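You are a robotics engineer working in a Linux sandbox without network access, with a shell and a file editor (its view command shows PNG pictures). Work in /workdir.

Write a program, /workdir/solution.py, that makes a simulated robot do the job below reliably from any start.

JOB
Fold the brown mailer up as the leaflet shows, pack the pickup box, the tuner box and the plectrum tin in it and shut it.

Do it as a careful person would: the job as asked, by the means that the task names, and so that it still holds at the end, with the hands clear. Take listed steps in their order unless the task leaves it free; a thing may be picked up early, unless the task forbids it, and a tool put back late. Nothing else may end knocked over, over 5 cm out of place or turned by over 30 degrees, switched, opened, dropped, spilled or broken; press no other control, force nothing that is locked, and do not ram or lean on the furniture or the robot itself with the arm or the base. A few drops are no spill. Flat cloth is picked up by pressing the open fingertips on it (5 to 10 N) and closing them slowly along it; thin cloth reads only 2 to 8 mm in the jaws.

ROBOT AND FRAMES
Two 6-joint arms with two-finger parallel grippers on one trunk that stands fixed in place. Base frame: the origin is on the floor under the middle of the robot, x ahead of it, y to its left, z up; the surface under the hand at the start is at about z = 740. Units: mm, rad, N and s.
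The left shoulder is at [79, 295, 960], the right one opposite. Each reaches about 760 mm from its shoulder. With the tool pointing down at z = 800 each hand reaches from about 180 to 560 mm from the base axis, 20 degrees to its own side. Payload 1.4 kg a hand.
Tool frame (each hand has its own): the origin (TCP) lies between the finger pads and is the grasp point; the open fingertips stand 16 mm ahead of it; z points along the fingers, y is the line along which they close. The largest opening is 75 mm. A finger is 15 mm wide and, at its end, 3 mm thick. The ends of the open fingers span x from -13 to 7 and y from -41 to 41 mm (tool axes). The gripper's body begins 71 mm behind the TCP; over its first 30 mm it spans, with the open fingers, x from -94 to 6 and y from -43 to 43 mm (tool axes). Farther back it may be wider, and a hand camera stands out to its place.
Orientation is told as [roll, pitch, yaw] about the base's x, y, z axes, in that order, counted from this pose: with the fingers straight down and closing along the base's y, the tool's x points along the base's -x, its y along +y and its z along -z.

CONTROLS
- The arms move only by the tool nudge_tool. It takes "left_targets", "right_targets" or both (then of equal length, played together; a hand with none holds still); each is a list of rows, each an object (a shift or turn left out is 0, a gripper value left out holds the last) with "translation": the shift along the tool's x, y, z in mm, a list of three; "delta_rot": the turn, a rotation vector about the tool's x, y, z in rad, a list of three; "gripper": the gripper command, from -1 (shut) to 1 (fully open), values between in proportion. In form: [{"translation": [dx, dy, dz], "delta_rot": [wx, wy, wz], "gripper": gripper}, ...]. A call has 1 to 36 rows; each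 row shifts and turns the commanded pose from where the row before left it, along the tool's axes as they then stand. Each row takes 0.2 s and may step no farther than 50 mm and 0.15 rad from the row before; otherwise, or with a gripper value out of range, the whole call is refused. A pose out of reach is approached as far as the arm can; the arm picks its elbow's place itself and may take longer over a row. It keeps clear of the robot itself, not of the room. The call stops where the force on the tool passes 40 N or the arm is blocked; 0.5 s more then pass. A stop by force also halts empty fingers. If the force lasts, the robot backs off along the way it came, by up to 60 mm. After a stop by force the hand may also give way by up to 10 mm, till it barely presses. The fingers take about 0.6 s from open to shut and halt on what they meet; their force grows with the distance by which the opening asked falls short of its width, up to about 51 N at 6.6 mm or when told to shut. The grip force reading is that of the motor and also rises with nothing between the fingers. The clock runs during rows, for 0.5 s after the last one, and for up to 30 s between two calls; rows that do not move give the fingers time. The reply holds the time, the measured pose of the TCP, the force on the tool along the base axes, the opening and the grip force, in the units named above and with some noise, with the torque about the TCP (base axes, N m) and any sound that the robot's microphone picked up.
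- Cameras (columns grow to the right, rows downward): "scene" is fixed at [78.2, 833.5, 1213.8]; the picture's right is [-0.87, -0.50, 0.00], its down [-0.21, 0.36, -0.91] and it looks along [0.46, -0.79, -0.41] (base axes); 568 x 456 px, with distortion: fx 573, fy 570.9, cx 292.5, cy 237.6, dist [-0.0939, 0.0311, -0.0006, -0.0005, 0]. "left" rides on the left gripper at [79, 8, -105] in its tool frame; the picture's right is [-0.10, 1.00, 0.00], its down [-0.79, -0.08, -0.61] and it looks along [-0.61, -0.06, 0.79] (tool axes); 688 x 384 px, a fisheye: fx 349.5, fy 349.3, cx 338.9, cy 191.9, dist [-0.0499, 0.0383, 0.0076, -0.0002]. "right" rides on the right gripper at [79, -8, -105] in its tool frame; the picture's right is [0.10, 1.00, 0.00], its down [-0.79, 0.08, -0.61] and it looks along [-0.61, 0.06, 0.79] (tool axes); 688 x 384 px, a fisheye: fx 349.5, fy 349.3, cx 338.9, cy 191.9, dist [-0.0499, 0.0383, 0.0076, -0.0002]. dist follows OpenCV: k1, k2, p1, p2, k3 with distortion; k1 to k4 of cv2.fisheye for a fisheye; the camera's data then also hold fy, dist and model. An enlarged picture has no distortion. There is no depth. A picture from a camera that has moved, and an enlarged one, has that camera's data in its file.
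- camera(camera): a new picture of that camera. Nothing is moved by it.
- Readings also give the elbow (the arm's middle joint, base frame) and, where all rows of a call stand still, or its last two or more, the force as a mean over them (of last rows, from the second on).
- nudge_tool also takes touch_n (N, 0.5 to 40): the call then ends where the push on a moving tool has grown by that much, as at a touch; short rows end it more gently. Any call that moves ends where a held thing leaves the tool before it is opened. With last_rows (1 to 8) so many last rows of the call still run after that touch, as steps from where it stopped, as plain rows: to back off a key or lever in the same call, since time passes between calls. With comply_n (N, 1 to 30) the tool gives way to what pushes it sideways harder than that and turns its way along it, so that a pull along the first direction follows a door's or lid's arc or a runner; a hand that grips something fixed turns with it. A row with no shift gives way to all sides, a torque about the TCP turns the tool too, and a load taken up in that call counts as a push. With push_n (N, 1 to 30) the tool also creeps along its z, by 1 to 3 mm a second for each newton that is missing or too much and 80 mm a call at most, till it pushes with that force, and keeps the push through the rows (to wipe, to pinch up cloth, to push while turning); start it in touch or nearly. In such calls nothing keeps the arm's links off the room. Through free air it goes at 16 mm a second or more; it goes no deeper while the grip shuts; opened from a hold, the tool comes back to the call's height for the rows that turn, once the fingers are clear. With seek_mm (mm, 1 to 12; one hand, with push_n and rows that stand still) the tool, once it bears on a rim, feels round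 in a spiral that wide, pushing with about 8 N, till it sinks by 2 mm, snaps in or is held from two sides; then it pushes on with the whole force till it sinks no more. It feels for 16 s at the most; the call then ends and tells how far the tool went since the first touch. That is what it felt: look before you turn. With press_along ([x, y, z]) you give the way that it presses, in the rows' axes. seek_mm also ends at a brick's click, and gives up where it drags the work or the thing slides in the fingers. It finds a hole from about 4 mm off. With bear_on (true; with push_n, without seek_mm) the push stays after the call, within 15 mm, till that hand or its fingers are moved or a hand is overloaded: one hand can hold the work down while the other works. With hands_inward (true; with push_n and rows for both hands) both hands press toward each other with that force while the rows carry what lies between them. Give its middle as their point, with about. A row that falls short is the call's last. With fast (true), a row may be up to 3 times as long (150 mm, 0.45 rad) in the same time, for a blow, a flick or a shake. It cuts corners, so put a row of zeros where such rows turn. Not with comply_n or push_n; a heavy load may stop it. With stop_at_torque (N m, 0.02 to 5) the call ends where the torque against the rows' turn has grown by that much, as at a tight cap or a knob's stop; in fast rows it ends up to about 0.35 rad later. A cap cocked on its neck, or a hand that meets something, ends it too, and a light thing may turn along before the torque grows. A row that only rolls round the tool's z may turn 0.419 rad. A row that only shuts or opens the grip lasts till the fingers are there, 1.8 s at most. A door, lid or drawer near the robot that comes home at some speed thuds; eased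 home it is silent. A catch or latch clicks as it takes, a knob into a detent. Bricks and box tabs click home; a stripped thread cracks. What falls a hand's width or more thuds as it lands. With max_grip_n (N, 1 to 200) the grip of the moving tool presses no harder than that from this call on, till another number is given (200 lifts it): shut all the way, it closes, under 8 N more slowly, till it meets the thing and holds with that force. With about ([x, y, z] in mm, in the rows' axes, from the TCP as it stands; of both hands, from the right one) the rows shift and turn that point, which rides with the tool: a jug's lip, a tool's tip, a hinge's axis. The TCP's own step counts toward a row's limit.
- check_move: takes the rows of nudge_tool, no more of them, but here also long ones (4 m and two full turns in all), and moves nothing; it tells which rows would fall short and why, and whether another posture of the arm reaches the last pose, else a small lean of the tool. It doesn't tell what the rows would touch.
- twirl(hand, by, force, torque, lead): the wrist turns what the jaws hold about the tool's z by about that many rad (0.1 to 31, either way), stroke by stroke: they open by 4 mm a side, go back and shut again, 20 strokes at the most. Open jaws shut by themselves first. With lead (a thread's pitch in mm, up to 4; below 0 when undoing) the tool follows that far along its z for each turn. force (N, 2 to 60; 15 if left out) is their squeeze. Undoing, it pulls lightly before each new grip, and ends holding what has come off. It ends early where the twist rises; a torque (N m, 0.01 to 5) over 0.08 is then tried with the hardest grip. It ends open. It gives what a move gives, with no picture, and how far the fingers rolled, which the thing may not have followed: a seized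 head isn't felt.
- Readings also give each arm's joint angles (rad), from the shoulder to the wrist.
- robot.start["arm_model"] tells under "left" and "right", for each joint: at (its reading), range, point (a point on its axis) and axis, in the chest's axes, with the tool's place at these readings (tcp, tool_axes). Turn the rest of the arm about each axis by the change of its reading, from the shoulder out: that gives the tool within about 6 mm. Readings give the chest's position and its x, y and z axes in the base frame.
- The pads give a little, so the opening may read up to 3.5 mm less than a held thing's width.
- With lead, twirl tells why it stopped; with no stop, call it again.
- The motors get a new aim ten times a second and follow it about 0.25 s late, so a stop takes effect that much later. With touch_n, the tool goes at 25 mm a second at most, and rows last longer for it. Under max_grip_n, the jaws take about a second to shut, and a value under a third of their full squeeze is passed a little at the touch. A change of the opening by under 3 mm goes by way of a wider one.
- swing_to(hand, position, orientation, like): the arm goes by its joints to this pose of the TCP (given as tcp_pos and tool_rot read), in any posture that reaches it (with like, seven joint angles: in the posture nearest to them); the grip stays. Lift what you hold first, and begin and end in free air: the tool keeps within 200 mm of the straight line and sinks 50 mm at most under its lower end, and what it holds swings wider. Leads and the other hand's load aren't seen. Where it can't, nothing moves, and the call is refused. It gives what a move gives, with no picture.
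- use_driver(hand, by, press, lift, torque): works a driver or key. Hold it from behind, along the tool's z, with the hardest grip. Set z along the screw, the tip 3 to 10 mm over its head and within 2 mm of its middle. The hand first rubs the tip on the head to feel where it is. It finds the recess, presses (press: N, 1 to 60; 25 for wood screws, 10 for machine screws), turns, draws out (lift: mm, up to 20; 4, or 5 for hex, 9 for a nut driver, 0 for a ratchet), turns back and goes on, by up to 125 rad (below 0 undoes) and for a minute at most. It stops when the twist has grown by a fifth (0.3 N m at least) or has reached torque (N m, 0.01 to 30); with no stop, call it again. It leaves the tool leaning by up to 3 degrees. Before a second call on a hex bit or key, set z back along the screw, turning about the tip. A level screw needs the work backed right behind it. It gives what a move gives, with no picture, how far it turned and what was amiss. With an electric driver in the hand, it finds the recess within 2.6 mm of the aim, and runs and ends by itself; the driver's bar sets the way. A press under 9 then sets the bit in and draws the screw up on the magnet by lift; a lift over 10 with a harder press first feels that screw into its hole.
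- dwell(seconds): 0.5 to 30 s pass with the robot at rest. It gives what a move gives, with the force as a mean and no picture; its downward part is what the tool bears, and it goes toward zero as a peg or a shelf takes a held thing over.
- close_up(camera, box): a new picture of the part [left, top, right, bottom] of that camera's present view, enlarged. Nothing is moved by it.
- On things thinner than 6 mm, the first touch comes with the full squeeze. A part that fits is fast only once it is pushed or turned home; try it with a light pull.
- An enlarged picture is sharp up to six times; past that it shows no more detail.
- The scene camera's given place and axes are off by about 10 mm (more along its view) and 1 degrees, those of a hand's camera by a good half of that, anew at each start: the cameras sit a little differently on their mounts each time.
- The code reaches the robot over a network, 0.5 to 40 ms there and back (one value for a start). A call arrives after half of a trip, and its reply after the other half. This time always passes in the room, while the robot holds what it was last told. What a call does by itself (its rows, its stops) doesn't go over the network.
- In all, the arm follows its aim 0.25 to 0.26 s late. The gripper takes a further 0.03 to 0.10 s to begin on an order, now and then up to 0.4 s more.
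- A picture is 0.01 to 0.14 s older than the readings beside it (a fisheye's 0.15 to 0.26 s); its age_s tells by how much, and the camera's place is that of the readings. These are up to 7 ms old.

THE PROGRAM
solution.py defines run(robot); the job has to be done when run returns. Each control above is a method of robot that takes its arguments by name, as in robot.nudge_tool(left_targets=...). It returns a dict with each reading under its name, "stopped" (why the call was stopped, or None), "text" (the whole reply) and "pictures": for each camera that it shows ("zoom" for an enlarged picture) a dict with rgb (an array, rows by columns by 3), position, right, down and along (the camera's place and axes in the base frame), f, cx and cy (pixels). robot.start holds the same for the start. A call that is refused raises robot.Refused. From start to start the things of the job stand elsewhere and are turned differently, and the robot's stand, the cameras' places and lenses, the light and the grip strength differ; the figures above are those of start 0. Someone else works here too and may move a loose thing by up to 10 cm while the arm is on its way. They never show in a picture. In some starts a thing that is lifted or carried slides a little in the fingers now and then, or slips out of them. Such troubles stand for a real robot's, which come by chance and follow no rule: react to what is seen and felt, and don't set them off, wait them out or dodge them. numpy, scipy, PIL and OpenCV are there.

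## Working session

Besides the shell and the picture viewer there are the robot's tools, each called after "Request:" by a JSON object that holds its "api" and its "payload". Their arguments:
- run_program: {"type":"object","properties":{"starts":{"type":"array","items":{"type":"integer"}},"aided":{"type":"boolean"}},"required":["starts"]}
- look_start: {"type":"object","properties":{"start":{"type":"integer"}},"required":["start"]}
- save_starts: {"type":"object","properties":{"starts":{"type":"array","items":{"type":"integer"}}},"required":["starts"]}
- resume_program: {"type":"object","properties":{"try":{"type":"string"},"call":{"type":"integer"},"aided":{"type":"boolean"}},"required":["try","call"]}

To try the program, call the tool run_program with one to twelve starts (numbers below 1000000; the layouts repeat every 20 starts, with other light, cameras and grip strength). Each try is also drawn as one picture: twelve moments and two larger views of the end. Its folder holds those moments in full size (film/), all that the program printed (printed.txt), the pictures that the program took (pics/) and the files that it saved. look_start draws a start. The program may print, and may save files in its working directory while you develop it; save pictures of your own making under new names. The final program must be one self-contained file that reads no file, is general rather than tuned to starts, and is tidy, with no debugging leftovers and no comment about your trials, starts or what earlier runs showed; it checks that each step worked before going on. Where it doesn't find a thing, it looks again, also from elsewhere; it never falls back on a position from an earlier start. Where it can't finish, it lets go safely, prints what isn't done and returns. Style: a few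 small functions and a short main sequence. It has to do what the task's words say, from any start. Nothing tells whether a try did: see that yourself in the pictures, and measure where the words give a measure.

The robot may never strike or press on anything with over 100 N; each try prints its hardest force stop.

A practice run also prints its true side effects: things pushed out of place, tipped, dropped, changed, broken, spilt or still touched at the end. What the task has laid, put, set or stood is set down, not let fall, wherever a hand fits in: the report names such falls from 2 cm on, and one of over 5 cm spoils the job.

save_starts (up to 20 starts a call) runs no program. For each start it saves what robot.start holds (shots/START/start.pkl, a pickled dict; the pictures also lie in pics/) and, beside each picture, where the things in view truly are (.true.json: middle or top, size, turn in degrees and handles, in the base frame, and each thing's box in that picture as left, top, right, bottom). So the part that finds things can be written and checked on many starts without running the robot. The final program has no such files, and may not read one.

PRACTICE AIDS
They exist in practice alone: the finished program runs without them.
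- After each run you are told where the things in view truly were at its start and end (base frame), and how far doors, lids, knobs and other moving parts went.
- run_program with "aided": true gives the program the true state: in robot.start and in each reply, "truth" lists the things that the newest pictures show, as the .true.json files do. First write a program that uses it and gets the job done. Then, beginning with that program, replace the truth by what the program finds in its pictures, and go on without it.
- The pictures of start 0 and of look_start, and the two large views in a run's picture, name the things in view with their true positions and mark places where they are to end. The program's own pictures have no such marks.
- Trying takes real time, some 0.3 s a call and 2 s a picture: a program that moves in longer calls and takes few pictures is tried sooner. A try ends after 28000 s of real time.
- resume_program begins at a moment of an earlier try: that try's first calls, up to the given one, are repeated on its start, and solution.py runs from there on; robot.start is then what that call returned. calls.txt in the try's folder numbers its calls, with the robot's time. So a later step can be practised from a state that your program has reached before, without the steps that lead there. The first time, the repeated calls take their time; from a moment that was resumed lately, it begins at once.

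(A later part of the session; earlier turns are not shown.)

Request:
{"api": "run_program", "payload": {"starts": [400003,411007,422009,433012,444013,455015,466017,477018,488019,499001,510016,521008], "aided": false}}

```text
start 400003: the program ran to its end; ended at 1106 s after 530 calls; force stops 0; side effects: none; picture: runs/098_start400003/film.png
truly, at the start (base frame, mm): brown mailer middle [311.0, 18.0, 741.0], turned -112.0 degrees; pickup box middle [516.0, 202.0, 749.0], turned -166.0 degrees; brown mailer inside top [314.0, 17.0, 743.0], turned -112.0 degrees; tuner box middle [367.0, -304.0, 748.0], turned 29.0 degrees; plectrum tin middle [393.0, -217.0, 748.0], turned 9.0 degrees; brown mailer left outer wall middle [357.0, 132.0, 741.0], turned to -0.0 degrees (shut 90.0, open 0.0); brown mailer left front ear middle [273.0, 150.0, 741.0], turned to -0.0 degrees (shut 90.0, open 0.0); brown mailer left wall top middle [371.0, 166.0, 741.0], turned to -0.0 degrees (shut 90.0, open 0.0); brown mailer front wall middle [232.0, 50.0, 741.0], turned to 0.0 degrees (shut 90.0, open 0.0); brown mailer left inner wall middle [384.0, 200.0, 741.0], turned to -0.0 degrees (shut 90.0, open 0.0); brown mailer left back ear middle [429.0, 86.0, 741.0], turned to 0.0 degrees (shut 90.0, open 0.0); brown mailer back wall middle [390.0, -14.0, 741.0], turned to -0.0 degrees (shut 90.0, open 0.0); brown mailer right back ear middle [348.0, -113.0, 741.0], turned to 0.0 degrees (shut 90.0, open 0.0); brown mailer right wall top middle [250.0, -130.0, 741.0], turned to -0.0 degrees (shut 90.0, open 0.0); brown mailer right outer wall middle [264.0, -95.0, 741.0], turned to -0.0 degrees (shut 90.0, open 0.0); brown mailer right inner wall middle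 [237.0, -164.0, 741.0], turned to -0.0 degrees (shut 90.0, open 0.0)
truly, at the end (base frame, mm): brown mailer middle [391.0, 26.0, 741.0], turned -92.0 degrees; brown mailer right wall top middle [388.0, -59.0, 810.0], turned to 85.1 degrees (shut 90.0, open 0.0); brown mailer left wall top middle [394.0, 111.0, 809.0], turned to 93.9 degrees (shut 90.0, open 0.0); brown mailer right outer wall middle [388.0, -62.0, 776.0], turned to 89.6 degrees (shut 90.0, open 0.0); brown mailer right inner wall middle [388.0, -55.0, 777.0], turned to 94.2 degrees (shut 90.0, open 0.0); brown mailer right lid wing middle [390.0, -45.0, 783.0], turned to 103.1 degrees (shut 90.0, open 0.0); brown mailer left outer wall middle [394.0, 115.0, 776.0], turned to 89.6 degrees (shut 90.0, open 0.0); brown mailer left inner wall middle [394.0, 108.0, 776.0], turned to 85.5 degrees (shut 90.0, open 0.0); brown mailer left lid wing middle [395.0, 97.0, 783.0], turned to 103.1 degrees (shut 90.0, open 0.0); brown mailer lid middle [391.0, 26.0, 807.0], turned to 91.5 degrees (shut 90.0, open 0.0); brown mailer front wall middle [339.0, 28.0, 775.0], turned to 89.2 degrees (shut 90.0, open 0.0); red plug middle [383.0, -375.0, 747.0], turned -90.0 degrees; red patch lead middle [284.0, -405.0, 743.0]; teal t-shirt middle [371.0, 501.0, 784.0]; red plug middle [383.0, -435.0, 747.0], turned -90.0 degrees; yellow plug middle [373.0, -495.0, 745.0], turned -90.0 degrees
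truly, parts that move: brown mailer left outer wall turns from 90 (shut) to 0 (open) degrees: -0 at the start, -0 to 90.4 on the way, 89.6 at the end; brown mailer left front ear turns from 90 (shut) to 0 (open) degrees: -0 at the start, -2.8 to 161.4 on the way, 89.6 at the end; brown mailer left wall top turns from 90 (shut) to 0 (open) degrees: -0 at the start, -0 to 99 on the way, 93.9 at the end; brown mailer front wall turns from 90 (shut) to 0 (open) degrees: 0 at the start, 0 to 136 on the way, 89.2 at the end; brown mailer left inner wall turns from 90 (shut) to 0 (open) degrees: -0 at the start, -0 to 109.4 on the way, 85.5 at the end; brown mailer left back ear turns from 90 (shut) to 0 (open) degrees: 0 at the start, -24.7 to 151.1 on the way, 89.8 at the end; brown mailer back wall turns from 90 (shut) to 0 (open) degrees: -0 at the start, -0.1 to 145.4 on the way, 91.1 at the end; brown mailer right back ear turns from 90 (shut) to 0 (open) degrees: 0 at the start, -24.7 to 142.7 on the way, 89.5 at the end
The mailer is folded, packed and shut.

start 411007: the program ran to its end; ended at 987 s after 454 calls; force stops 0; side effects: none; picture: runs/098_start411007/film.png
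truly, at the start (base frame, mm): brown mailer middle [371.0, -60.0, 741.0], turned -84.0 degrees; pickup box middle [613.0, 226.0, 749.0], turned -120.0 degrees; brown mailer inside top [374.0, -60.0, 743.0], turned -84.0 degrees; tuner box middle [579.0, -242.0, 748.0], turned -23.0 degrees; plectrum tin middle [673.0, -204.0, 748.0], turned -109.0 degrees; brown mailer right wall top middle [386.0, -219.0, 741.0], turned to -0.0 degrees (shut 90.0, open 0.0); brown mailer right front ear middle [297.0, -175.0, 741.0], turned to -0.0 degrees (shut 90.0, open 0.0); brown mailer right inner wall middle [389.0, -255.0, 741.0], turned to -0.0 degrees (shut 90.0, open 0.0); brown mailer right outer wall middle [382.0, -182.0, 741.0], turned to -0.0 degrees (shut 90.0, open 0.0); brown mailer left inner wall middle [352.0, 135.0, 741.0], turned to -0.0 degrees (shut 90.0, open 0.0); brown mailer left wall top middle [355.0, 99.0, 741.0], turned to -0.0 degrees (shut 90.0, open 0.0); brown mailer right back ear middle [465.0, -159.0, 741.0], turned to 0.0 degrees (shut 90.0, open 0.0); brown mailer left outer wall middle [359.0, 62.0, 741.0], turned to -0.0 degrees (shut 90.0, open 0.0); brown mailer front wall middle [286.0, -68.0, 741.0], turned to 0.0 degrees (shut 90.0, open 0.0); brown mailer left front ear middle [276.0, 39.0, 741.0], turned to -0.0 degrees (shut 90.0, open 0.0); red plug middle [433.0, -375.0, 747.0], turned -90.0 degrees
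truly, at the end (base frame, mm): brown mailer middle [344.0, 169.0, 741.0], turned -106.0 degrees; pickup box middle [358.0, 168.0, 752.0], turned 74.0 degrees; brown mailer inside top [348.0, 168.0, 743.0], turned -106.0 degrees; tuner box middle [355.0, 162.0, 769.0], turned 73.0 degrees; plectrum tin middle [549.0, -242.0, 748.0], turned 180.0 degrees; brown mailer tuck flap middle [405.0, 152.0, 939.0], turned to 0.7 degrees (shut 90.0, open 0.0); brown mailer left lid wing middle [422.0, 252.0, 859.0], turned to 17.4 degrees (shut 90.0, open 0.0); brown mailer lid middle [401.0, 153.0, 859.0], turned to 0.9 degrees (shut 90.0, open 0.0); brown mailer left wall top middle [368.0, 251.0, 810.0], turned to 87.0 degrees (shut 90.0, open 0.0); brown mailer left front ear middle [339.0, 259.0, 775.0], turned to 89.4 degrees (shut 90.0, open 0.0); brown mailer left inner wall middle [367.0, 247.0, 777.0], turned to 92.4 degrees (shut 90.0, open 0.0); brown mailer left outer wall middle [369.0, 254.0, 776.0], turned to 89.6 degrees (shut 90.0, open 0.0); brown mailer left back ear middle [398.0, 242.0, 776.0], turned to 89.4 degrees (shut 90.0, open 0.0); brown mailer front wall middle [294.0, 184.0, 775.0], turned to 88.6 degrees (shut 90.0, open 0.0); brown mailer right lid wing middle [372.0, 55.0, 859.0], turned to 1.5 degrees (shut 90.0, open 0.0); brown mailer back wall middle [396.0, 154.0, 776.0], turned to 85.9 degrees (shut 90.0, open 0.0)
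truly, parts that move: brown mailer right wall top turns from 90 (shut) to 0 (open) degrees: -0 at the start, -0.1 to 95.8 on the way, 90.3 at the end; brown mailer right front ear turns from 90 (shut) to 0 (open) degrees: -0 at the start, -4.5 to 154.1 on the way, 89.4 at the end; brown mailer right inner wall turns from 90 (shut) to 0 (open) degrees: -0 at the start, -0 to 109.5 on the way, 89.1 at the end; brown mailer right outer wall turns from 90 (shut) to 0 (open) degrees: -0 at the start, -0 to 90.4 on the way, 89.6 at the end; brown mailer left inner wall turns from 90 (shut) to 0 (open) degrees: -0 at the start, -0.1 to 134.9 on the way, 92.4 at the end; brown mailer left wall top turns from 90 (shut) to 0 (open) degrees: -0 at the start, -0.1 to 87.4 on the way, 87 at the end; brown mailer right back ear turns from 90 (shut) to 0 (open) degrees: 0 at the start, -21.1 to 142.2 on the way, 89.4 at the end; brown mailer left outer wall turns from 90 (shut) to 0 (open) degrees: -0 at the start, -0 to 90.4 on the way, 89.6 at the end
Trouble with packing the plectrum tin: the mailer is not to be seen
Not done: packing the plectrum tin and all that comes after it (the mailer is not to be seen).

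start 422009: the program ran to its end; ended at 1072 s after 507 calls; force stops 0; side effects: none; picture: runs/098_start422009/film.png
truly, at the start (base frame, mm): brown mailer middle [267.0, 1.0, 741.0], turned -107.0 degrees; pickup box middle [424.0, 263.0, 749.0], turned 32.0 degrees; brown mailer inside top [271.0, 0.0, 743.0], turned -107.0 degrees; tuner box middle [600.0, -200.0, 748.0], turned 57.0 degrees; plectrum tin middle [346.0, -235.0, 748.0], turned 17.0 degrees; white plug middle [323.0, -566.0, 745.0], turned -90.0 degrees; yellow plug middle [323.0, -505.0, 745.0], turned -90.0 degrees; brown mailer left wall top middle [314.0, 154.0, 741.0], turned to -0.0 degrees (shut 90.0, open 0.0); brown mailer left outer wall middle [303.0, 118.0, 741.0], turned to -0.0 degrees (shut 90.0, open 0.0); brown mailer left inner wall middle [324.0, 188.0, 741.0], turned to -0.0 degrees (shut 90.0, open 0.0); brown mailer left front ear middle [218.0, 128.0, 741.0], turned to -0.0 degrees (shut 90.0, open 0.0); yellow plug middle [323.0, -445.0, 745.0], turned -90.0 degrees; brown mailer left back ear middle [379.0, 79.0, 741.0], turned to 0.0 degrees (shut 90.0, open 0.0); yellow power lead middle [234.0, -475.0, 743.0]; red plug middle [333.0, -385.0, 747.0], turned -90.0 degrees; brown mailer front wall middle [186.0, 25.0, 741.0], turned to 0.0 degrees (shut 90.0, open 0.0)
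truly, at the end (base frame, mm): brown mailer left wall top middle [390.0, 151.0, 809.0], turned to 92.9 degrees (shut 90.0, open 0.0); brown mailer right wall top middle [397.0, -20.0, 809.0], turned to 90.8 degrees (shut 90.0, open 0.0); brown mailer left outer wall middle [390.0, 154.0, 776.0], turned to 89.6 degrees (shut 90.0, open 0.0); brown mailer right outer wall middle [398.0, -23.0, 776.0], turned to 89.6 degrees (shut 90.0, open 0.0); brown mailer left inner wall middle [390.0, 147.0, 776.0], turned to 86.5 degrees (shut 90.0, open 0.0); brown mailer left lid wing middle [393.0, 137.0, 783.0], turned to 103.2 degrees (shut 90.0, open 0.0); brown mailer right inner wall middle [397.0, -16.0, 776.0], turned to 88.6 degrees (shut 90.0, open 0.0); brown mailer right lid wing middle [399.0, -6.0, 783.0], turned to 103.2 degrees (shut 90.0, open 0.0); brown mailer lid middle [394.0, 65.0, 807.0], turned to 91.5 degrees (shut 90.0, open 0.0); brown mailer front wall middle [342.0, 63.0, 775.0], turned to 89.2 degrees (shut 90.0, open 0.0); red plug middle [333.0, -325.0, 747.0], turned -90.0 degrees; red patch lead middle [234.0, -355.0, 743.0]; red plug middle [333.0, -385.0, 747.0], turned -90.0 degrees; teal t-shirt middle [321.0, 551.0, 784.0]; yellow plug middle [323.0, -445.0, 745.0], turned -90.0 degrees; yellow power lead middle [234.0, -475.0, 743.0]
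truly, parts that move: brown mailer left wall top turns from 90 (shut) to 0 (open) degrees: -0 at the start, -0 to 94.3 on the way, 92.9 at the end; brown mailer left outer wall turns from 90 (shut) to 0 (open) degrees: -0 at the start, -0 to 90.4 on the way, 89.6 at the end; brown mailer left inner wall turns from 90 (shut) to 0 (open) degrees: -0 at the start, -0 to 137.4 on the way, 86.5 at the end; brown mailer left front ear turns from 90 (shut) to 0 (open) degrees: -0 at the start, -4.7 to 156.5 on the way, 89.8 at the end; brown mailer left back ear turns from 90 (shut) to 0 (open) degrees: 0 at the start, -23.4 to 141.6 on the way, 89.5 at the end; brown mailer front wall turns from 90 (shut) to 0 (open) degrees: 0 at the start, 0 to 137.2 on the way, 89.2 at the end; brown mailer right inner wall turns from 90 (shut) to 0 (open) degrees: -0 at the start, -0 to 136 on the way, 88.6 at the end; brown mailer right wall top turns from 90 (shut) to 0 (open) degrees: -0 at the start, -0 to 92.6 on the way, 90.8 at the end
The mailer is folded, packed and shut.

start 433012: the program ran to its end; ended at 1044 s after 487 calls; force stops 0; side effects: none; picture: runs/098_start433012/film.png
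truly, at the start (base frame, mm): brown mailer middle [317.0, -33.0, 741.0], turned -92.0 degrees; pickup box middle [497.0, 174.0, 749.0], turned -105.0 degrees; brown mailer inside top [321.0, -33.0, 743.0], turned -92.0 degrees; tuner box middle [376.0, -358.0, 748.0], turned -161.0 degrees; plectrum tin middle [565.0, -305.0, 748.0], turned -151.0 degrees; brown mailer right inner wall middle [309.0, -229.0, 741.0], turned to -0.0 degrees (shut 90.0, open 0.0); brown mailer right wall top middle [310.0, -193.0, 741.0], turned to -0.0 degrees (shut 90.0, open 0.0); brown mailer right outer wall middle [312.0, -156.0, 741.0], turned to -0.0 degrees (shut 90.0, open 0.0); brown mailer right back ear middle [396.0, -144.0, 741.0], turned to 0.0 degrees (shut 90.0, open 0.0); brown mailer right front ear middle [228.0, -137.0, 741.0], turned to -0.0 degrees (shut 90.0, open 0.0); brown mailer left front ear middle [237.0, 78.0, 741.0], turned to -0.0 degrees (shut 90.0, open 0.0); brown mailer left outer wall middle [321.0, 89.0, 741.0], turned to -0.0 degrees (shut 90.0, open 0.0); brown mailer front wall middle [231.0, -30.0, 741.0], turned to 0.0 degrees (shut 90.0, open 0.0); brown mailer left wall top middle [323.0, 127.0, 741.0], turned to -0.0 degrees (shut 90.0, open 0.0); red plug middle [333.0, -425.0, 747.0], turned -90.0 degrees; brown mailer left inner wall middle [324.0, 163.0, 741.0], turned to -0.0 degrees (shut 90.0, open 0.0)
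truly, at the end (base frame, mm): brown mailer middle [393.0, -23.0, 741.0], turned -93.0 degrees; brown mailer right wall top middle [389.0, -108.0, 810.0], turned to 88.6 degrees (shut 90.0, open 0.0); brown mailer left wall top middle [398.0, 62.0, 809.0], turned to 93.0 degrees (shut 90.0, open 0.0); brown mailer right front ear middle [358.0, -106.0, 775.0], turned to 89.4 degrees (shut 90.0, open 0.0); brown mailer left front ear middle [367.0, 64.0, 775.0], turned to 89.4 degrees (shut 90.0, open 0.0); brown mailer right outer wall middle [388.0, -111.0, 776.0], turned to 89.6 degrees (shut 90.0, open 0.0); brown mailer right inner wall middle [389.0, -104.0, 777.0], turned to 90.8 degrees (shut 90.0, open 0.0); brown mailer right lid wing middle [391.0, -94.0, 783.0], turned to 103.1 degrees (shut 90.0, open 0.0); brown mailer left outer wall middle [398.0, 65.0, 776.0], turned to 89.6 degrees (shut 90.0, open 0.0); brown mailer left inner wall middle [397.0, 58.0, 776.0], turned to 86.4 degrees (shut 90.0, open 0.0); brown mailer left lid wing middle [399.0, 48.0, 783.0], turned to 103.1 degrees (shut 90.0, open 0.0); brown mailer lid middle [393.0, -23.0, 807.0], turned to 91.5 degrees (shut 90.0, open 0.0); brown mailer front wall middle [340.0, -20.0, 775.0], turned to 87.1 degrees (shut 90.0, open 0.0); brown mailer tuck flap middle [344.0, -20.0, 774.0], turned to 88.0 degrees (shut 90.0, open 0.0); red plug middle [333.0, -425.0, 747.0], turned -90.0 degrees; red patch lead middle [234.0, -455.0, 743.0]
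truly, parts that move: brown mailer right inner wall turns from 90 (shut) to 0 (open) degrees: -0 at the start, -0.1 to 136.1 on the way, 90.8 at the end; brown mailer right wall top turns from 90 (shut) to 0 (open) degrees: -0 at the start, -0.1 to 91.9 on the way, 88.6 at the end; brown mailer right outer wall turns from 90 (shut) to 0 (open) degrees: -0 at the start, -0 to 90.5 on the way, 89.6 at the end; brown mailer right back ear turns from 90 (shut) to 0 (open) degrees: 0 at the start, -29.6 to 142 on the way, 89.5 at the end; brown mailer right front ear turns from 90 (shut) to 0 (open) degrees: -0 at the start, -0 to 159.5 on the way, 89.4 at the end; brown mailer left front ear turns from 90 (shut) to 0 (open) degrees: -0 at the start, -0 to 157.4 on the way, 89.4 at the end; brown mailer left outer wall turns from 90 (shut) to 0 (open) degrees: -0 at the start, -0 to 90.4 on the way, 89.6 at the end; brown mailer front wall turns from 90 (shut) to 0 (open) degrees: 0 at the start, 0 to 131.9 on the way, 87.1 at the end
The mailer is folded, packed and shut.

start 444013: the program ran to its end; ended at 1146 s after 543 calls; force stops 1, the hardest at 40 N; side effects: none; picture: runs/098_start444013/film.png
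truly, at the start (base frame, mm): brown mailer middle [351.0, -18.0, 741.0], turned -121.0 degrees; pickup box middle [529.0, 73.0, 749.0], turned -16.0 degrees; brown mailer inside top [354.0, -20.0, 743.0], turned -121.0 degrees; tuner box middle [397.0, -294.0, 748.0], turned -138.0 degrees; plectrum tin middle [505.0, -309.0, 748.0], turned 53.0 degrees; brown mailer front wall middle [278.0, 25.0, 741.0], turned to 0.0 degrees (shut 90.0, open 0.0); brown mailer left front ear middle [333.0, 117.0, 741.0], turned to -0.0 degrees (shut 90.0, open 0.0); red patch lead middle [234.0, -505.0, 743.0]; brown mailer right front ear middle [224.0, -68.0, 741.0], turned to -0.0 degrees (shut 90.0, open 0.0); red plug middle [333.0, -475.0, 747.0], turned -90.0 degrees; red plug middle [333.0, -535.0, 747.0], turned -90.0 degrees; brown mailer left outer wall middle [413.0, 87.0, 741.0], turned to -0.0 degrees (shut 90.0, open 0.0); yellow power lead middle [234.0, -625.0, 743.0]; yellow plug middle [323.0, -595.0, 745.0], turned -90.0 degrees; brown mailer right outer wall middle [289.0, -123.0, 741.0], turned to -0.0 degrees (shut 90.0, open 0.0); brown mailer left wall top middle [432.0, 120.0, 741.0], turned to -0.0 degrees (shut 90.0, open 0.0)
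truly, at the end (base frame, mm): brown mailer middle [391.0, -61.0, 741.0], turned -93.0 degrees; brown mailer right wall top middle [386.0, -146.0, 810.0], turned to 88.5 degrees (shut 90.0, open 0.0); brown mailer left wall top middle [396.0, 24.0, 809.0], turned to 94.1 degrees (shut 90.0, open 0.0); brown mailer right outer wall middle [386.0, -150.0, 776.0], turned to 89.6 degrees (shut 90.0, open 0.0); brown mailer left outer wall middle [396.0, 27.0, 776.0], turned to 89.6 degrees (shut 90.0, open 0.0); brown mailer right inner wall middle [386.0, -142.0, 777.0], turned to 90.9 degrees (shut 90.0, open 0.0); brown mailer right lid wing middle [389.0, -133.0, 783.0], turned to 103.1 degrees (shut 90.0, open 0.0); brown mailer left inner wall middle [396.0, 20.0, 776.0], turned to 85.3 degrees (shut 90.0, open 0.0); brown mailer left lid wing middle [397.0, 10.0, 783.0], turned to 103.1 degrees (shut 90.0, open 0.0); brown mailer lid middle [391.0, -61.0, 807.0], turned to 91.5 degrees (shut 90.0, open 0.0); brown mailer front wall middle [339.0, -58.0, 775.0], turned to 89.2 degrees (shut 90.0, open 0.0); red plug middle [333.0, -475.0, 747.0], turned -90.0 degrees; teal t-shirt middle [321.0, 401.0, 784.0]; red patch lead middle [234.0, -505.0, 743.0]; red plug middle [333.0, -535.0, 747.0], turned -90.0 degrees; yellow plug middle [323.0, -595.0, 745.0], turned -90.0 degrees
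truly, parts that move: brown mailer front wall turns from 90 (shut) to 0 (open) degrees: 0 at the start, 0 to 136.5 on the way, 89.2 at the end; brown mailer left front ear turns from 90 (shut) to 0 (open) degrees: -0 at the start, -3.6 to 158 on the way, 89.5 at the end; brown mailer right front ear turns from 90 (shut) to 0 (open) degrees: -0 at the start, -3.6 to 159.3 on the way, 89.4 at the end; brown mailer left outer wall turns from 90 (shut) to 0 (open) degrees: -0 at the start, -0 to 90.4 on the way, 89.6 at the end; brown mailer right outer wall turns from 90 (shut) to 0 (open) degrees: -0 at the start, -0 to 90.5 on the way, 89.6 at the end; brown mailer left wall top turns from 90 (shut) to 0 (open) degrees: -0 at the start, -0 to 98.2 on the way, 94.1 at the end; brown mailer right inner wall turns from 90 (shut) to 0 (open) degrees: -0 at the start, -0.1 to 137.5 on the way, 90.9 at the end; brown mailer right wall top turns from 90 (shut) to 0 (open) degrees: -0 at the start, -0.1 to 91.8 on the way, 88.5 at the end
Trouble with the left side: stopped in row 7 (right hand): the force on the tool passed its limit at 40 N (the readings are from after the stop); the commanded pose is now the measured one
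The mailer is folded, packed and shut.

start 455015: the program ran to its end; ended at 1258 s after 596 calls; force stops 1, the hardest at 44 N; side effects: none; picture: runs/098_start455015/film.png
truly, at the start (base frame, mm): brown mailer middle [315.0, -21.0, 741.0], turned -71.0 degrees; pickup box middle [466.0, 276.0, 749.0], turned 121.0 degrees; brown mailer inside top [319.0, -20.0, 743.0], turned -71.0 degrees; tuner box middle [484.0, -162.0, 748.0], turned -4.0 degrees; plectrum tin middle [591.0, -224.0, 748.0], turned -114.0 degrees; brown mailer left outer wall middle [275.0, 94.0, 741.0], turned to -0.0 degrees (shut 90.0, open 0.0); brown mailer left back ear middle [359.0, 108.0, 741.0], turned to 0.0 degrees (shut 90.0, open 0.0); white plug middle [373.0, -566.0, 745.0], turned -90.0 degrees; brown mailer left wall top middle [263.0, 130.0, 741.0], turned to -0.0 degrees (shut 90.0, open 0.0); yellow plug middle [373.0, -505.0, 745.0], turned -90.0 degrees; yellow power lead middle [284.0, -475.0, 743.0]; brown mailer left inner wall middle [251.0, 164.0, 741.0], turned to -0.0 degrees (shut 90.0, open 0.0); yellow plug middle [373.0, -445.0, 745.0], turned -90.0 degrees; brown mailer back wall middle [396.0, 6.0, 741.0], turned to -0.0 degrees (shut 90.0, open 0.0); brown mailer left front ear middle [200.0, 53.0, 741.0], turned to -0.0 degrees (shut 90.0, open 0.0); brown mailer left lid wing middle [441.0, 130.0, 741.0], turned to 0.0 degrees (shut 90.0, open 0.0)
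truly, at the end (base frame, mm): brown mailer middle [381.0, 50.0, 741.0], turned -95.0 degrees; brown mailer right wall top middle [373.0, -35.0, 810.0], turned to 88.9 degrees (shut 90.0, open 0.0); brown mailer left wall top middle [388.0, 135.0, 809.0], turned to 93.0 degrees (shut 90.0, open 0.0); brown mailer right outer wall middle [373.0, -38.0, 776.0], turned to 89.6 degrees (shut 90.0, open 0.0); brown mailer right inner wall middle [374.0, -31.0, 777.0], turned to 90.5 degrees (shut 90.0, open 0.0); brown mailer left outer wall middle [389.0, 138.0, 776.0], turned to 89.6 degrees (shut 90.0, open 0.0); brown mailer right lid wing middle [377.0, -21.0, 783.0], turned to 103.1 degrees (shut 90.0, open 0.0); brown mailer left inner wall middle [388.0, 131.0, 776.0], turned to 86.4 degrees (shut 90.0, open 0.0); brown mailer left lid wing middle [389.0, 121.0, 783.0], turned to 103.1 degrees (shut 90.0, open 0.0); brown mailer lid middle [381.0, 50.0, 807.0], turned to 91.8 degrees (shut 90.0, open 0.0); brown mailer front wall middle [329.0, 55.0, 775.0], turned to 89.5 degrees (shut 90.0, open 0.0); brown mailer back wall middle [432.0, 46.0, 776.0], turned to 90.9 degrees (shut 90.0, open 0.0); red plug middle [383.0, -325.0, 747.0], turned -90.0 degrees; red patch lead middle [284.0, -355.0, 743.0]; red plug middle [383.0, -385.0, 747.0], turned -90.0 degrees; teal t-shirt middle [371.0, 551.0, 784.0]
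truly, parts that move: brown mailer left outer wall turns from 90 (shut) to 0 (open) degrees: -0 at the start, -0 to 90.5 on the way, 89.6 at the end; brown mailer left back ear turns from 90 (shut) to 0 (open) degrees: 0 at the start, -21.5 to 143.4 on the way, 89.5 at the end; brown mailer left wall top turns from 90 (shut) to 0 (open) degrees: -0 at the start, -0.1 to 94.4 on the way, 93 at the end; brown mailer left inner wall turns from 90 (shut) to 0 (open) degrees: -0 at the start, -0 to 133.1 on the way, 86.4 at the end; brown mailer back wall turns from 90 (shut) to 0 (open) degrees: -0 at the start, -0 to 144.3 on the way, 90.9 at the end; brown mailer left front ear turns from 90 (shut) to 0 (open) degrees: -0 at the start, -6.1 to 161 on the way, 89.8 at the end; brown mailer left lid wing turns from 90 (shut) to 0 (open) degrees: 0 at the start, 0 to 172 on the way, 103.1 at the end; brown mailer right inner wall turns from 90 (shut) to 0 (open) degrees: -0 at the start, -0 to 108.9 on the way, 90.5 at the end
The mailer is folded, packed and shut.

start 466017: the program ran to its end; ended at 1073 s after 507 calls; force stops 0; side effects: none; picture: runs/098_start466017/film.png
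truly, at the start (base frame, mm): brown mailer middle [281.0, 31.0, 741.0], turned -97.0 degrees; pickup box middle [490.0, 221.0, 749.0], turned -110.0 degrees; brown mailer inside top [285.0, 31.0, 743.0], turned -97.0 degrees; tuner box middle [310.0, -313.0, 748.0], turned 168.0 degrees; plectrum tin middle [494.0, -205.0, 748.0], turned 118.0 degrees; brown mailer left outer wall middle [297.0, 153.0, 741.0], turned to -0.0 degrees (shut 90.0, open 0.0); brown mailer left back ear middle [379.0, 127.0, 741.0], turned to 0.0 degrees (shut 90.0, open 0.0); brown mailer back wall middle [366.0, 20.0, 741.0], turned to -0.0 degrees (shut 90.0, open 0.0); brown mailer right inner wall middle [256.0, -164.0, 741.0], turned to -0.0 degrees (shut 90.0, open 0.0); brown mailer left wall top middle [302.0, 190.0, 741.0], turned to -0.0 degrees (shut 90.0, open 0.0); brown mailer right wall top middle [261.0, -127.0, 741.0], turned to -0.0 degrees (shut 90.0, open 0.0); brown mailer left front ear middle [212.0, 149.0, 741.0], turned to -0.0 degrees (shut 90.0, open 0.0); brown mailer right back ear middle [351.0, -86.0, 741.0], turned to 0.0 degrees (shut 90.0, open 0.0); brown mailer front wall middle [197.0, 42.0, 741.0], turned to 0.0 degrees (shut 90.0, open 0.0); brown mailer left inner wall middle [306.0, 226.0, 741.0], turned to -0.0 degrees (shut 90.0, open 0.0); brown mailer right outer wall middle [266.0, -90.0, 741.0], turned to -0.0 degrees (shut 90.0, open 0.0)
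truly, at the end (base frame, mm): brown mailer middle [395.0, 29.0, 741.0], turned -96.0 degrees; brown mailer right wall top middle [386.0, -56.0, 810.0], turned to 89.8 degrees (shut 90.0, open 0.0); brown mailer left wall top middle [403.0, 113.0, 809.0], turned to 93.0 degrees (shut 90.0, open 0.0); brown mailer right outer wall middle [386.0, -59.0, 776.0], turned to 89.6 degrees (shut 90.0, open 0.0); brown mailer right inner wall middle [387.0, -52.0, 776.0], turned to 89.6 degrees (shut 90.0, open 0.0); brown mailer right lid wing middle [390.0, -43.0, 783.0], turned to 103.1 degrees (shut 90.0, open 0.0); brown mailer left outer wall middle [403.0, 117.0, 776.0], turned to 89.6 degrees (shut 90.0, open 0.0); brown mailer left inner wall middle [402.0, 110.0, 776.0], turned to 86.3 degrees (shut 90.0, open 0.0); brown mailer left lid wing middle [403.0, 99.0, 783.0], turned to 103.1 degrees (shut 90.0, open 0.0); brown mailer lid middle [395.0, 29.0, 807.0], turned to 91.5 degrees (shut 90.0, open 0.0); brown mailer front wall middle [342.0, 34.0, 775.0], turned to 88.4 degrees (shut 90.0, open 0.0); brown mailer tuck flap middle [346.0, 33.0, 774.0], turned to 88.1 degrees (shut 90.0, open 0.0); red plug middle [333.0, -375.0, 747.0], turned -90.0 degrees; red patch lead middle [234.0, -405.0, 743.0]; teal t-shirt middle [321.0, 501.0, 784.0]; red plug middle [333.0, -435.0, 747.0], turned -90.0 degrees
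truly, parts that move: brown mailer left outer wall turns from 90 (shut) to 0 (open) degrees: -0 at the start, -0 to 90.4 on the way, 89.6 at the end; brown mailer left back ear turns from 90 (shut) to 0 (open) degrees: 0 at the start, -32.1 to 154.9 on the way, 89.7 at the end; brown mailer back wall turns from 90 (shut) to 0 (open) degrees: -0 at the start, -0.1 to 148.1 on the way, 91.1 at the end; brown mailer right inner wall turns from 90 (shut) to 0 (open) degrees: -0 at the start, -0 to 109.8 on the way, 89.6 at the end; brown mailer left wall top turns from 90 (shut) to 0 (open) degrees: -0 at the start, -0 to 94.3 on the way, 93 at the end; brown mailer right wall top turns from 90 (shut) to 0 (open) degrees: -0 at the start, -0.1 to 94.5 on the way, 89.8 at the end; brown mailer left front ear turns from 90 (shut) to 0 (open) degrees: -0 at the start, -4.3 to 154.4 on the way, 89.4 at the end; brown mailer right back ear turns from 90 (shut) to 0 (open) degrees: 0 at the start, -32.1 to 138.9 on the way, 89.5 at the end
The mailer is folded, packed and shut.

start 477018: the program ran to its end; ended at 1070 s after 522 calls; force stops 0; side effects: none; picture: runs/098_start477018/film.png
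truly, at the start (base frame, mm): brown mailer middle [305.0, -50.0, 741.0], turned -101.0 degrees; pickup box middle [478.0, 164.0, 749.0], turned 109.0 degrees; brown mailer inside top [309.0, -51.0, 743.0], turned -101.0 degrees; tuner box middle [249.0, -350.0, 748.0], turned -177.0 degrees; plectrum tin middle [537.0, -254.0, 748.0], turned 71.0 degrees; brown mailer left front ear middle [243.0, 72.0, 741.0], turned to -0.0 degrees (shut 90.0, open 0.0); brown mailer front wall middle [221.0, -34.0, 741.0], turned to 0.0 degrees (shut 90.0, open 0.0); brown mailer left outer wall middle [328.0, 70.0, 741.0], turned to -0.0 degrees (shut 90.0, open 0.0); brown mailer left wall top middle [336.0, 107.0, 741.0], turned to -0.0 degrees (shut 90.0, open 0.0); brown mailer right inner wall middle [267.0, -243.0, 741.0], turned to -0.0 degrees (shut 90.0, open 0.0); brown mailer right back ear middle [367.0, -172.0, 741.0], turned to 0.0 degrees (shut 90.0, open 0.0); brown mailer right wall top middle [274.0, -207.0, 741.0], turned to -0.0 degrees (shut 90.0, open 0.0); red plug middle [333.0, -425.0, 747.0], turned -90.0 degrees; brown mailer right lid wing middle [451.0, -182.0, 741.0], turned to 0.0 degrees (shut 90.0, open 0.0); brown mailer left back ear middle [408.0, 40.0, 741.0], turned to 0.0 degrees (shut 90.0, open 0.0); brown mailer left inner wall middle [343.0, 143.0, 741.0], turned to -0.0 degrees (shut 90.0, open 0.0)
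truly, at the end (base frame, mm): brown mailer middle [373.0, -19.0, 741.0], turned -91.0 degrees; brown mailer right wall top middle [371.0, -105.0, 810.0], turned to 88.2 degrees (shut 90.0, open 0.0); brown mailer left wall top middle [375.0, 66.0, 809.0], turned to 93.9 degrees (shut 90.0, open 0.0); brown mailer right outer wall middle [371.0, -108.0, 776.0], turned to 89.6 degrees (shut 90.0, open 0.0); brown mailer right inner wall middle [371.0, -101.0, 777.0], turned to 91.2 degrees (shut 90.0, open 0.0); brown mailer left outer wall middle [375.0, 69.0, 776.0], turned to 89.6 degrees (shut 90.0, open 0.0); brown mailer right lid wing middle [373.0, -91.0, 783.0], turned to 103.1 degrees (shut 90.0, open 0.0); brown mailer left inner wall middle [375.0, 62.0, 776.0], turned to 85.5 degrees (shut 90.0, open 0.0); brown mailer left lid wing middle [377.0, 52.0, 783.0], turned to 103.1 degrees (shut 90.0, open 0.0); brown mailer lid middle [373.0, -19.0, 807.0], turned to 91.5 degrees (shut 90.0, open 0.0); brown mailer front wall middle [321.0, -18.0, 775.0], turned to 88.2 degrees (shut 90.0, open 0.0); brown mailer tuck flap middle [324.0, -18.0, 774.0], turned to 88.1 degrees (shut 90.0, open 0.0); red plug middle [333.0, -425.0, 747.0], turned -90.0 degrees; red patch lead middle [234.0, -455.0, 743.0]; teal t-shirt middle [321.0, 451.0, 784.0]; red plug middle [333.0, -485.0, 747.0], turned -90.0 degrees
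truly, parts that move: brown mailer left front ear turns from 90 (shut) to 0 (open) degrees: -0 at the start, -2.8 to 156.1 on the way, 89.4 at the end; brown mailer front wall turns from 90 (shut) to 0 (open) degrees: 0 at the start, 0 to 136 on the way, 88.2 at the end; brown mailer left outer wall turns from 90 (shut) to 0 (open) degrees: -0 at the start, -0 to 90.4 on the way, 89.6 at the end; brown mailer left wall top turns from 90 (shut) to 0 (open) degrees: -0 at the start, -0 to 98.3 on the way, 93.9 at the end; brown mailer right inner wall turns from 90 (shut) to 0 (open) degrees: -0 at the start, -0.1 to 135 on the way, 91.2 at the end; brown mailer right back ear turns from 90 (shut) to 0 (open) degrees: 0 at the start, -21.9 to 139.7 on the way, 89.5 at the end; brown mailer right wall top turns from 90 (shut) to 0 (open) degrees: -0 at the start, -0.1 to 90.6 on the way, 88.2 at the end; brown mailer right lid wing turns from 90 (shut) to 0 (open) degrees: 0 at the start, 0 to 172 on the way, 103.1 at the end
The mailer is folded, packed and shut.

start 488019: the program ran to its end; ended at 1093 s after 527 calls; force stops 0; side effects: none; picture: runs/098_start488019/film.png
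truly, at the start (base frame, mm): brown mailer middle [289.0, 92.0, 741.0], turned -102.0 degrees; pickup box middle [528.0, 280.0, 749.0], turned -129.0 degrees; brown mailer inside top [293.0, 91.0, 743.0], turned -102.0 degrees; tuner box middle [362.0, -179.0, 748.0], turned -133.0 degrees; plectrum tin middle [504.0, -154.0, 748.0], turned -39.0 degrees; brown mailer right back ear middle [349.0, -31.0, 741.0], turned to 0.0 degrees (shut 90.0, open 0.0); brown mailer right wall top middle [257.0, -65.0, 741.0], turned to -0.0 degrees (shut 90.0, open 0.0); brown mailer right inner wall middle [249.0, -101.0, 741.0], turned to -0.0 degrees (shut 90.0, open 0.0); brown mailer right outer wall middle [264.0, -28.0, 741.0], turned to -0.0 degrees (shut 90.0, open 0.0); brown mailer right lid wing middle [434.0, -42.0, 741.0], turned to 0.0 degrees (shut 90.0, open 0.0); brown mailer left wall top middle [320.0, 248.0, 741.0], turned to -0.0 degrees (shut 90.0, open 0.0); brown mailer left outer wall middle [313.0, 212.0, 741.0], turned to -0.0 degrees (shut 90.0, open 0.0); brown mailer left inner wall middle [328.0, 284.0, 741.0], turned to -0.0 degrees (shut 90.0, open 0.0); brown mailer left back ear middle [392.0, 180.0, 741.0], turned to 0.0 degrees (shut 90.0, open 0.0); brown mailer right front ear middle [185.0, 3.0, 741.0], turned to -0.0 degrees (shut 90.0, open 0.0); brown mailer back wall middle [373.0, 75.0, 741.0], turned to -0.0 degrees (shut 90.0, open 0.0)
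truly, at the end (base frame, mm): brown mailer right wall top middle [385.0, -13.0, 810.0], turned to 89.8 degrees (shut 90.0, open 0.0); brown mailer left wall top middle [391.0, 158.0, 809.0], turned to 93.0 degrees (shut 90.0, open 0.0); brown mailer right outer wall middle [385.0, -16.0, 776.0], turned to 89.6 degrees (shut 90.0, open 0.0); brown mailer right inner wall middle [386.0, -9.0, 776.0], turned to 89.6 degrees (shut 90.0, open 0.0); brown mailer right lid wing middle [388.0, 1.0, 783.0], turned to 103.1 degrees (shut 90.0, open 0.0); brown mailer left outer wall middle [391.0, 161.0, 776.0], turned to 89.6 degrees (shut 90.0, open 0.0); brown mailer left inner wall middle [391.0, 154.0, 776.0], turned to 86.4 degrees (shut 90.0, open 0.0); brown mailer left lid wing middle [392.0, 144.0, 783.0], turned to 103.2 degrees (shut 90.0, open 0.0); brown mailer lid middle [388.0, 72.0, 807.0], turned to 91.5 degrees (shut 90.0, open 0.0); brown mailer front wall middle [336.0, 74.0, 775.0], turned to 88.9 degrees (shut 90.0, open 0.0); red plug middle [333.0, -325.0, 747.0], turned -90.0 degrees; red patch lead middle [234.0, -355.0, 743.0]; teal t-shirt middle [321.0, 551.0, 784.0]; red plug middle [333.0, -385.0, 747.0], turned -90.0 degrees; yellow plug middle [323.0, -445.0, 745.0], turned -90.0 degrees; yellow power lead middle [235.0, -475.0, 743.0]
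truly, parts that move: brown mailer right back ear turns from 90 (shut) to 0 (open) degrees: 0 at the start, -25 to 142.2 on the way, 89.5 at the end; brown mailer right wall top turns from 90 (shut) to 0 (open) degrees: -0 at the start, -0.1 to 92.7 on the way, 89.8 at the end; brown mailer right inner wall turns from 90 (shut) to 0 (open) degrees: -0 at the start, -0 to 137.6 on the way, 89.6 at the end; brown mailer right outer wall turns from 90 (shut) to 0 (open) degrees: -0 at the start, -0.1 to 90.4 on the way, 89.6 at the end; brown mailer right lid wing turns from 90 (shut) to 0 (open) degrees: 0 at the start, -1.3 to 172 on the way, 103.1 at the end; brown mailer left wall top turns from 90 (shut) to 0 (open) degrees: -0 at the start, -0 to 94.3 on the way, 93 at the end; brown mailer left outer wall turns from 90 (shut) to 0 (open) degrees: -0 at the start, -0 to 90.5 on the way, 89.6 at the end; brown mailer left inner wall turns from 90 (shut) to 0 (open) degrees: -0 at the start, -0 to 138 on the way, 86.4 at the end
The mailer is folded, packed and shut.

start 499001: the program ran to its end; ended at 1082 s after 523 calls; force stops 0; side effects: none; picture: runs/098_start499001/film.png
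truly, at the start (base frame, mm): brown mailer middle [295.0, -7.0, 741.0], turned -94.0 degrees; pickup box middle [431.0, 192.0, 749.0], turned -141.0 degrees; brown mailer inside top [299.0, -8.0, 743.0], turned -94.0 degrees; tuner box middle [381.0, -296.0, 748.0], turned -81.0 degrees; plectrum tin middle [508.0, -230.0, 748.0], turned -123.0 degrees; brown mailer right inner wall middle [280.0, -203.0, 741.0], turned to -0.0 degrees (shut 90.0, open 0.0); brown mailer right wall top middle [283.0, -167.0, 741.0], turned to -0.0 degrees (shut 90.0, open 0.0); brown mailer right outer wall middle [286.0, -130.0, 741.0], turned to -0.0 degrees (shut 90.0, open 0.0); brown mailer right back ear middle [370.0, -121.0, 741.0], turned to 0.0 degrees (shut 90.0, open 0.0); brown mailer front wall middle [210.0, -1.0, 741.0], turned to 0.0 degrees (shut 90.0, open 0.0); brown mailer left front ear middle [219.0, 106.0, 741.0], turned to -0.0 degrees (shut 90.0, open 0.0); brown mailer left outer wall middle [304.0, 115.0, 741.0], turned to -0.0 degrees (shut 90.0, open 0.0); brown mailer left wall top middle [306.0, 152.0, 741.0], turned to -0.0 degrees (shut 90.0, open 0.0); brown mailer right lid wing middle [455.0, -122.0, 741.0], turned to 0.0 degrees (shut 90.0, open 0.0); brown mailer right front ear middle [203.0, -109.0, 741.0], turned to -0.0 degrees (shut 90.0, open 0.0); brown mailer back wall middle [380.0, -14.0, 741.0], turned to -0.0 degrees (shut 90.0, open 0.0)
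truly, at the end (base frame, mm): brown mailer middle [382.0, -28.0, 741.0], turned -92.0 degrees; brown mailer right wall top middle [379.0, -114.0, 810.0], turned to 89.4 degrees (shut 90.0, open 0.0); brown mailer left wall top middle [386.0, 57.0, 809.0], turned to 93.0 degrees (shut 90.0, open 0.0); brown mailer right outer wall middle [379.0, -117.0, 776.0], turned to 89.6 degrees (shut 90.0, open 0.0); brown mailer left outer wall middle [386.0, 60.0, 776.0], turned to 89.6 degrees (shut 90.0, open 0.0); brown mailer right inner wall middle [379.0, -110.0, 776.0], turned to 90.0 degrees (shut 90.0, open 0.0); brown mailer right lid wing middle [381.0, -100.0, 783.0], turned to 103.2 degrees (shut 90.0, open 0.0); brown mailer left inner wall middle [385.0, 53.0, 776.0], turned to 86.4 degrees (shut 90.0, open 0.0); brown mailer left lid wing middle [387.0, 43.0, 783.0], turned to 103.2 degrees (shut 90.0, open 0.0); brown mailer lid middle [382.0, -28.0, 807.0], turned to 91.5 degrees (shut 90.0, open 0.0); brown mailer front wall middle [330.0, -26.0, 775.0], turned to 88.4 degrees (shut 90.0, open 0.0); brown mailer tuck flap middle [333.0, -26.0, 774.0], turned to 88.1 degrees (shut 90.0, open 0.0); red plug middle [333.0, -425.0, 747.0], turned -90.0 degrees; red patch lead middle [234.0, -455.0, 743.0]; red plug middle [333.0, -485.0, 747.0], turned -90.0 degrees; teal t-shirt middle [321.0, 451.0, 784.0]
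truly, parts that move: brown mailer right inner wall turns from 90 (shut) to 0 (open) degrees: -0 at the start, -0.1 to 136.7 on the way, 90 at the end; brown mailer right wall top turns from 90 (shut) to 0 (open) degrees: -0 at the start, -0.1 to 91.5 on the way, 89.4 at the end; brown mailer right outer wall turns from 90 (shut) to 0 (open) degrees: -0 at the start, -0 to 90.4 on the way, 89.6 at the end; brown mailer right back ear turns from 90 (shut) to 0 (open) degrees: 0 at the start, -30 to 142.9 on the way, 89.5 at the end; brown mailer front wall turns from 90 (shut) to 0 (open) degrees: 0 at the start, 0 to 134.6 on the way, 88.4 at the end; brown mailer left front ear turns from 90 (shut) to 0 (open) degrees: -0 at the start, -0.6 to 157.4 on the way, 89.4 at the end; brown mailer left outer wall turns from 90 (shut) to 0 (open) degrees: -0 at the start, -0 to 90.4 on the way, 89.6 at the end; brown mailer left wall top turns from 90 (shut) to 0 (open) degrees: -0 at the start, -0 to 94.3 on the way, 93 at the end
The mailer is folded, packed and shut.

start 510016: the program ran to its end; ended at 1128 s after 527 calls; force stops 0; side effects: none; picture: runs/098_start510016/film.png
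truly, at the start (base frame, mm): brown mailer middle [309.0, 84.0, 741.0], turned -96.0 degrees; pickup box middle [484.0, 276.0, 749.0], turned -115.0 degrees; brown mailer inside top [313.0, 83.0, 743.0], turned -96.0 degrees; tuner box middle [464.0, -130.0, 748.0], turned 97.0 degrees; plectrum tin middle [571.0, -206.0, 748.0], turned 114.0 degrees; yellow plug middle [323.0, -505.0, 745.0], turned -90.0 degrees; yellow plug middle [323.0, -445.0, 745.0], turned -90.0 degrees; white plug middle [323.0, -566.0, 745.0], turned -90.0 degrees; brown mailer left outer wall middle [322.0, 205.0, 741.0], turned to -0.0 degrees (shut 90.0, open 0.0); brown mailer front wall middle [224.0, 93.0, 741.0], turned to 0.0 degrees (shut 90.0, open 0.0); brown mailer back wall middle [394.0, 74.0, 741.0], turned to -0.0 degrees (shut 90.0, open 0.0); brown mailer left front ear middle [237.0, 200.0, 741.0], turned to -0.0 degrees (shut 90.0, open 0.0); red plug middle [333.0, -385.0, 747.0], turned -90.0 degrees; yellow power lead middle [234.0, -475.0, 743.0]; brown mailer left back ear middle [404.0, 181.0, 741.0], turned to 0.0 degrees (shut 90.0, open 0.0); brown mailer left wall top middle [326.0, 243.0, 741.0], turned to -0.0 degrees (shut 90.0, open 0.0)
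truly, at the end (base frame, mm): brown mailer middle [384.0, 68.0, 741.0], turned -97.0 degrees; brown mailer right wall top middle [375.0, -17.0, 810.0], turned to 90.3 degrees (shut 90.0, open 0.0); brown mailer left wall top middle [394.0, 153.0, 809.0], turned to 93.0 degrees (shut 90.0, open 0.0); brown mailer right outer wall middle [374.0, -20.0, 776.0], turned to 89.6 degrees (shut 90.0, open 0.0); brown mailer right inner wall middle [375.0, -13.0, 776.0], turned to 89.1 degrees (shut 90.0, open 0.0); brown mailer right lid wing middle [378.0, -3.0, 783.0], turned to 103.2 degrees (shut 90.0, open 0.0); brown mailer left outer wall middle [395.0, 156.0, 776.0], turned to 89.6 degrees (shut 90.0, open 0.0); brown mailer left inner wall middle [394.0, 149.0, 776.0], turned to 86.4 degrees (shut 90.0, open 0.0); brown mailer left lid wing middle [395.0, 138.0, 783.0], turned to 103.2 degrees (shut 90.0, open 0.0); brown mailer front wall middle [333.0, 74.0, 775.0], turned to 89.5 degrees (shut 90.0, open 0.0); brown mailer lid middle [385.0, 68.0, 807.0], turned to 91.7 degrees (shut 90.0, open 0.0); brown mailer tuck flap middle [336.0, 73.0, 774.0], turned to 87.8 degrees (shut 90.0, open 0.0); red plug middle [333.0, -325.0, 747.0], turned -90.0 degrees; red patch lead middle [234.0, -355.0, 743.0]; red plug middle [333.0, -385.0, 747.0], turned -90.0 degrees; teal t-shirt middle [321.0, 551.0, 784.0]
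truly, parts that move: brown mailer left outer wall turns from 90 (shut) to 0 (open) degrees: -0 at the start, -0 to 90.4 on the way, 89.6 at the end; brown mailer front wall turns from 90 (shut) to 0 (open) degrees: 0 at the start, 0 to 137.1 on the way, 89.5 at the end; brown mailer back wall turns from 90 (shut) to 0 (open) degrees: -0 at the start, -0 to 146.2 on the way, 90.9 at the end; brown mailer left front ear turns from 90 (shut) to 0 (open) degrees: -0 at the start, -4.6 to 154.2 on the way, 89.6 at the end; brown mailer left back ear turns from 90 (shut) to 0 (open) degrees: 0 at the start, -26.8 to 152.8 on the way, 89.6 at the end; brown mailer left wall top turns from 90 (shut) to 0 (open) degrees: -0 at the start, -0 to 94.2 on the way, 93 at the end; brown mailer left inner wall turns from 90 (shut) to 0 (open) degrees: -0 at the start, -0 to 135.6 on the way, 86.4 at the end; brown mailer right inner wall turns from 90 (shut) to 0 (open) degrees: -0 at the start, -0 to 109.8 on the way, 89.1 at the end
The mailer is folded, packed and shut.

start 521008: the program ran to its end; ended at 1038 s after 477 calls; force stops 0; side effects: none; picture: runs/098_start521008/film.png
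truly, at the start (base frame, mm): brown mailer middle [371.0, 98.0, 741.0], turned -89.0 degrees; pickup box middle [505.0, 267.0, 749.0], turned -151.0 degrees; brown mailer inside top [375.0, 98.0, 743.0], turned -89.0 degrees; tuner box middle [508.0, -139.0, 748.0], turned -100.0 degrees; plectrum tin middle [597.0, -168.0, 748.0], turned 74.0 degrees; brown mailer left front ear middle [285.0, 204.0, 741.0], turned to -0.0 degrees (shut 90.0, open 0.0); brown mailer front wall middle [286.0, 96.0, 741.0], turned to 0.0 degrees (shut 90.0, open 0.0); yellow power lead middle [284.0, -475.0, 743.0]; brown mailer left outer wall middle [369.0, 220.0, 741.0], turned to -0.0 degrees (shut 90.0, open 0.0); red patch lead middle [284.0, -355.0, 743.0]; yellow plug middle [373.0, -445.0, 745.0], turned -90.0 degrees; red plug middle [383.0, -385.0, 747.0], turned -90.0 degrees; brown mailer left wall top middle [368.0, 258.0, 741.0], turned to -0.0 degrees (shut 90.0, open 0.0); yellow plug middle [373.0, -505.0, 745.0], turned -90.0 degrees; brown mailer left inner wall middle [367.0, 294.0, 741.0], turned to -0.0 degrees (shut 90.0, open 0.0); red plug middle [383.0, -325.0, 747.0], turned -90.0 degrees
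truly, at the end (base frame, mm): brown mailer middle [399.0, 58.0, 741.0], turned -90.0 degrees; brown mailer left wall top middle [400.0, 143.0, 809.0], turned to 92.6 degrees (shut 90.0, open 0.0); brown mailer right wall top middle [399.0, -27.0, 810.0], turned to 89.3 degrees (shut 90.0, open 0.0); brown mailer left outer wall middle [400.0, 146.0, 776.0], turned to 89.6 degrees (shut 90.0, open 0.0); brown mailer right outer wall middle [399.0, -31.0, 776.0], turned to 89.6 degrees (shut 90.0, open 0.0); brown mailer left inner wall middle [400.0, 139.0, 776.0], turned to 86.8 degrees (shut 90.0, open 0.0); brown mailer right inner wall middle [399.0, -24.0, 776.0], turned to 90.1 degrees (shut 90.0, open 0.0); brown mailer left lid wing middle [402.0, 129.0, 783.0], turned to 103.2 degrees (shut 90.0, open 0.0); brown mailer right lid wing middle [401.0, -13.0, 783.0], turned to 103.2 degrees (shut 90.0, open 0.0); brown mailer lid middle [400.0, 58.0, 807.0], turned to 91.5 degrees (shut 90.0, open 0.0); brown mailer front wall middle [347.0, 58.0, 775.0], turned to 89.0 degrees (shut 90.0, open 0.0); red plug middle [383.0, -325.0, 747.0], turned -90.0 degrees; red patch lead middle [284.0, -355.0, 743.0]; red plug middle [383.0, -385.0, 747.0], turned -90.0 degrees; teal t-shirt middle [371.0, 551.0, 784.0]; yellow plug middle [373.0, -445.0, 745.0], turned -90.0 degrees
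truly, parts that move: brown mailer left front ear turns from 90 (shut) to 0 (open) degrees: -0 at the start, -4.8 to 156.9 on the way, 89.4 at the end; brown mailer front wall turns from 90 (shut) to 0 (open) degrees: 0 at the start, 0 to 137.2 on the way, 89 at the end; brown mailer left outer wall turns from 90 (shut) to 0 (open) degrees: -0 at the start, -0 to 90.4 on the way, 89.6 at the end; brown mailer left wall top turns from 90 (shut) to 0 (open) degrees: -0 at the start, -0 to 94.3 on the way, 92.6 at the end; brown mailer left inner wall turns from 90 (shut) to 0 (open) degrees: -0 at the start, -0 to 138.5 on the way, 86.8 at the end; brown mailer left back ear turns from 90 (shut) to 0 (open) degrees: 0 at the start, -25.2 to 152.2 on the way, 89.5 at the end; brown mailer right front ear turns from 90 (shut) to 0 (open) degrees: -0 at the start, -4.8 to 154 on the way, 89.4 at the end; brown mailer right outer wall turns from 90 (shut) to 0 (open) degrees: -0 at the start, -0 to 90.4 on the way, 89.6 at the end
The mailer is folded, packed and shut.
```

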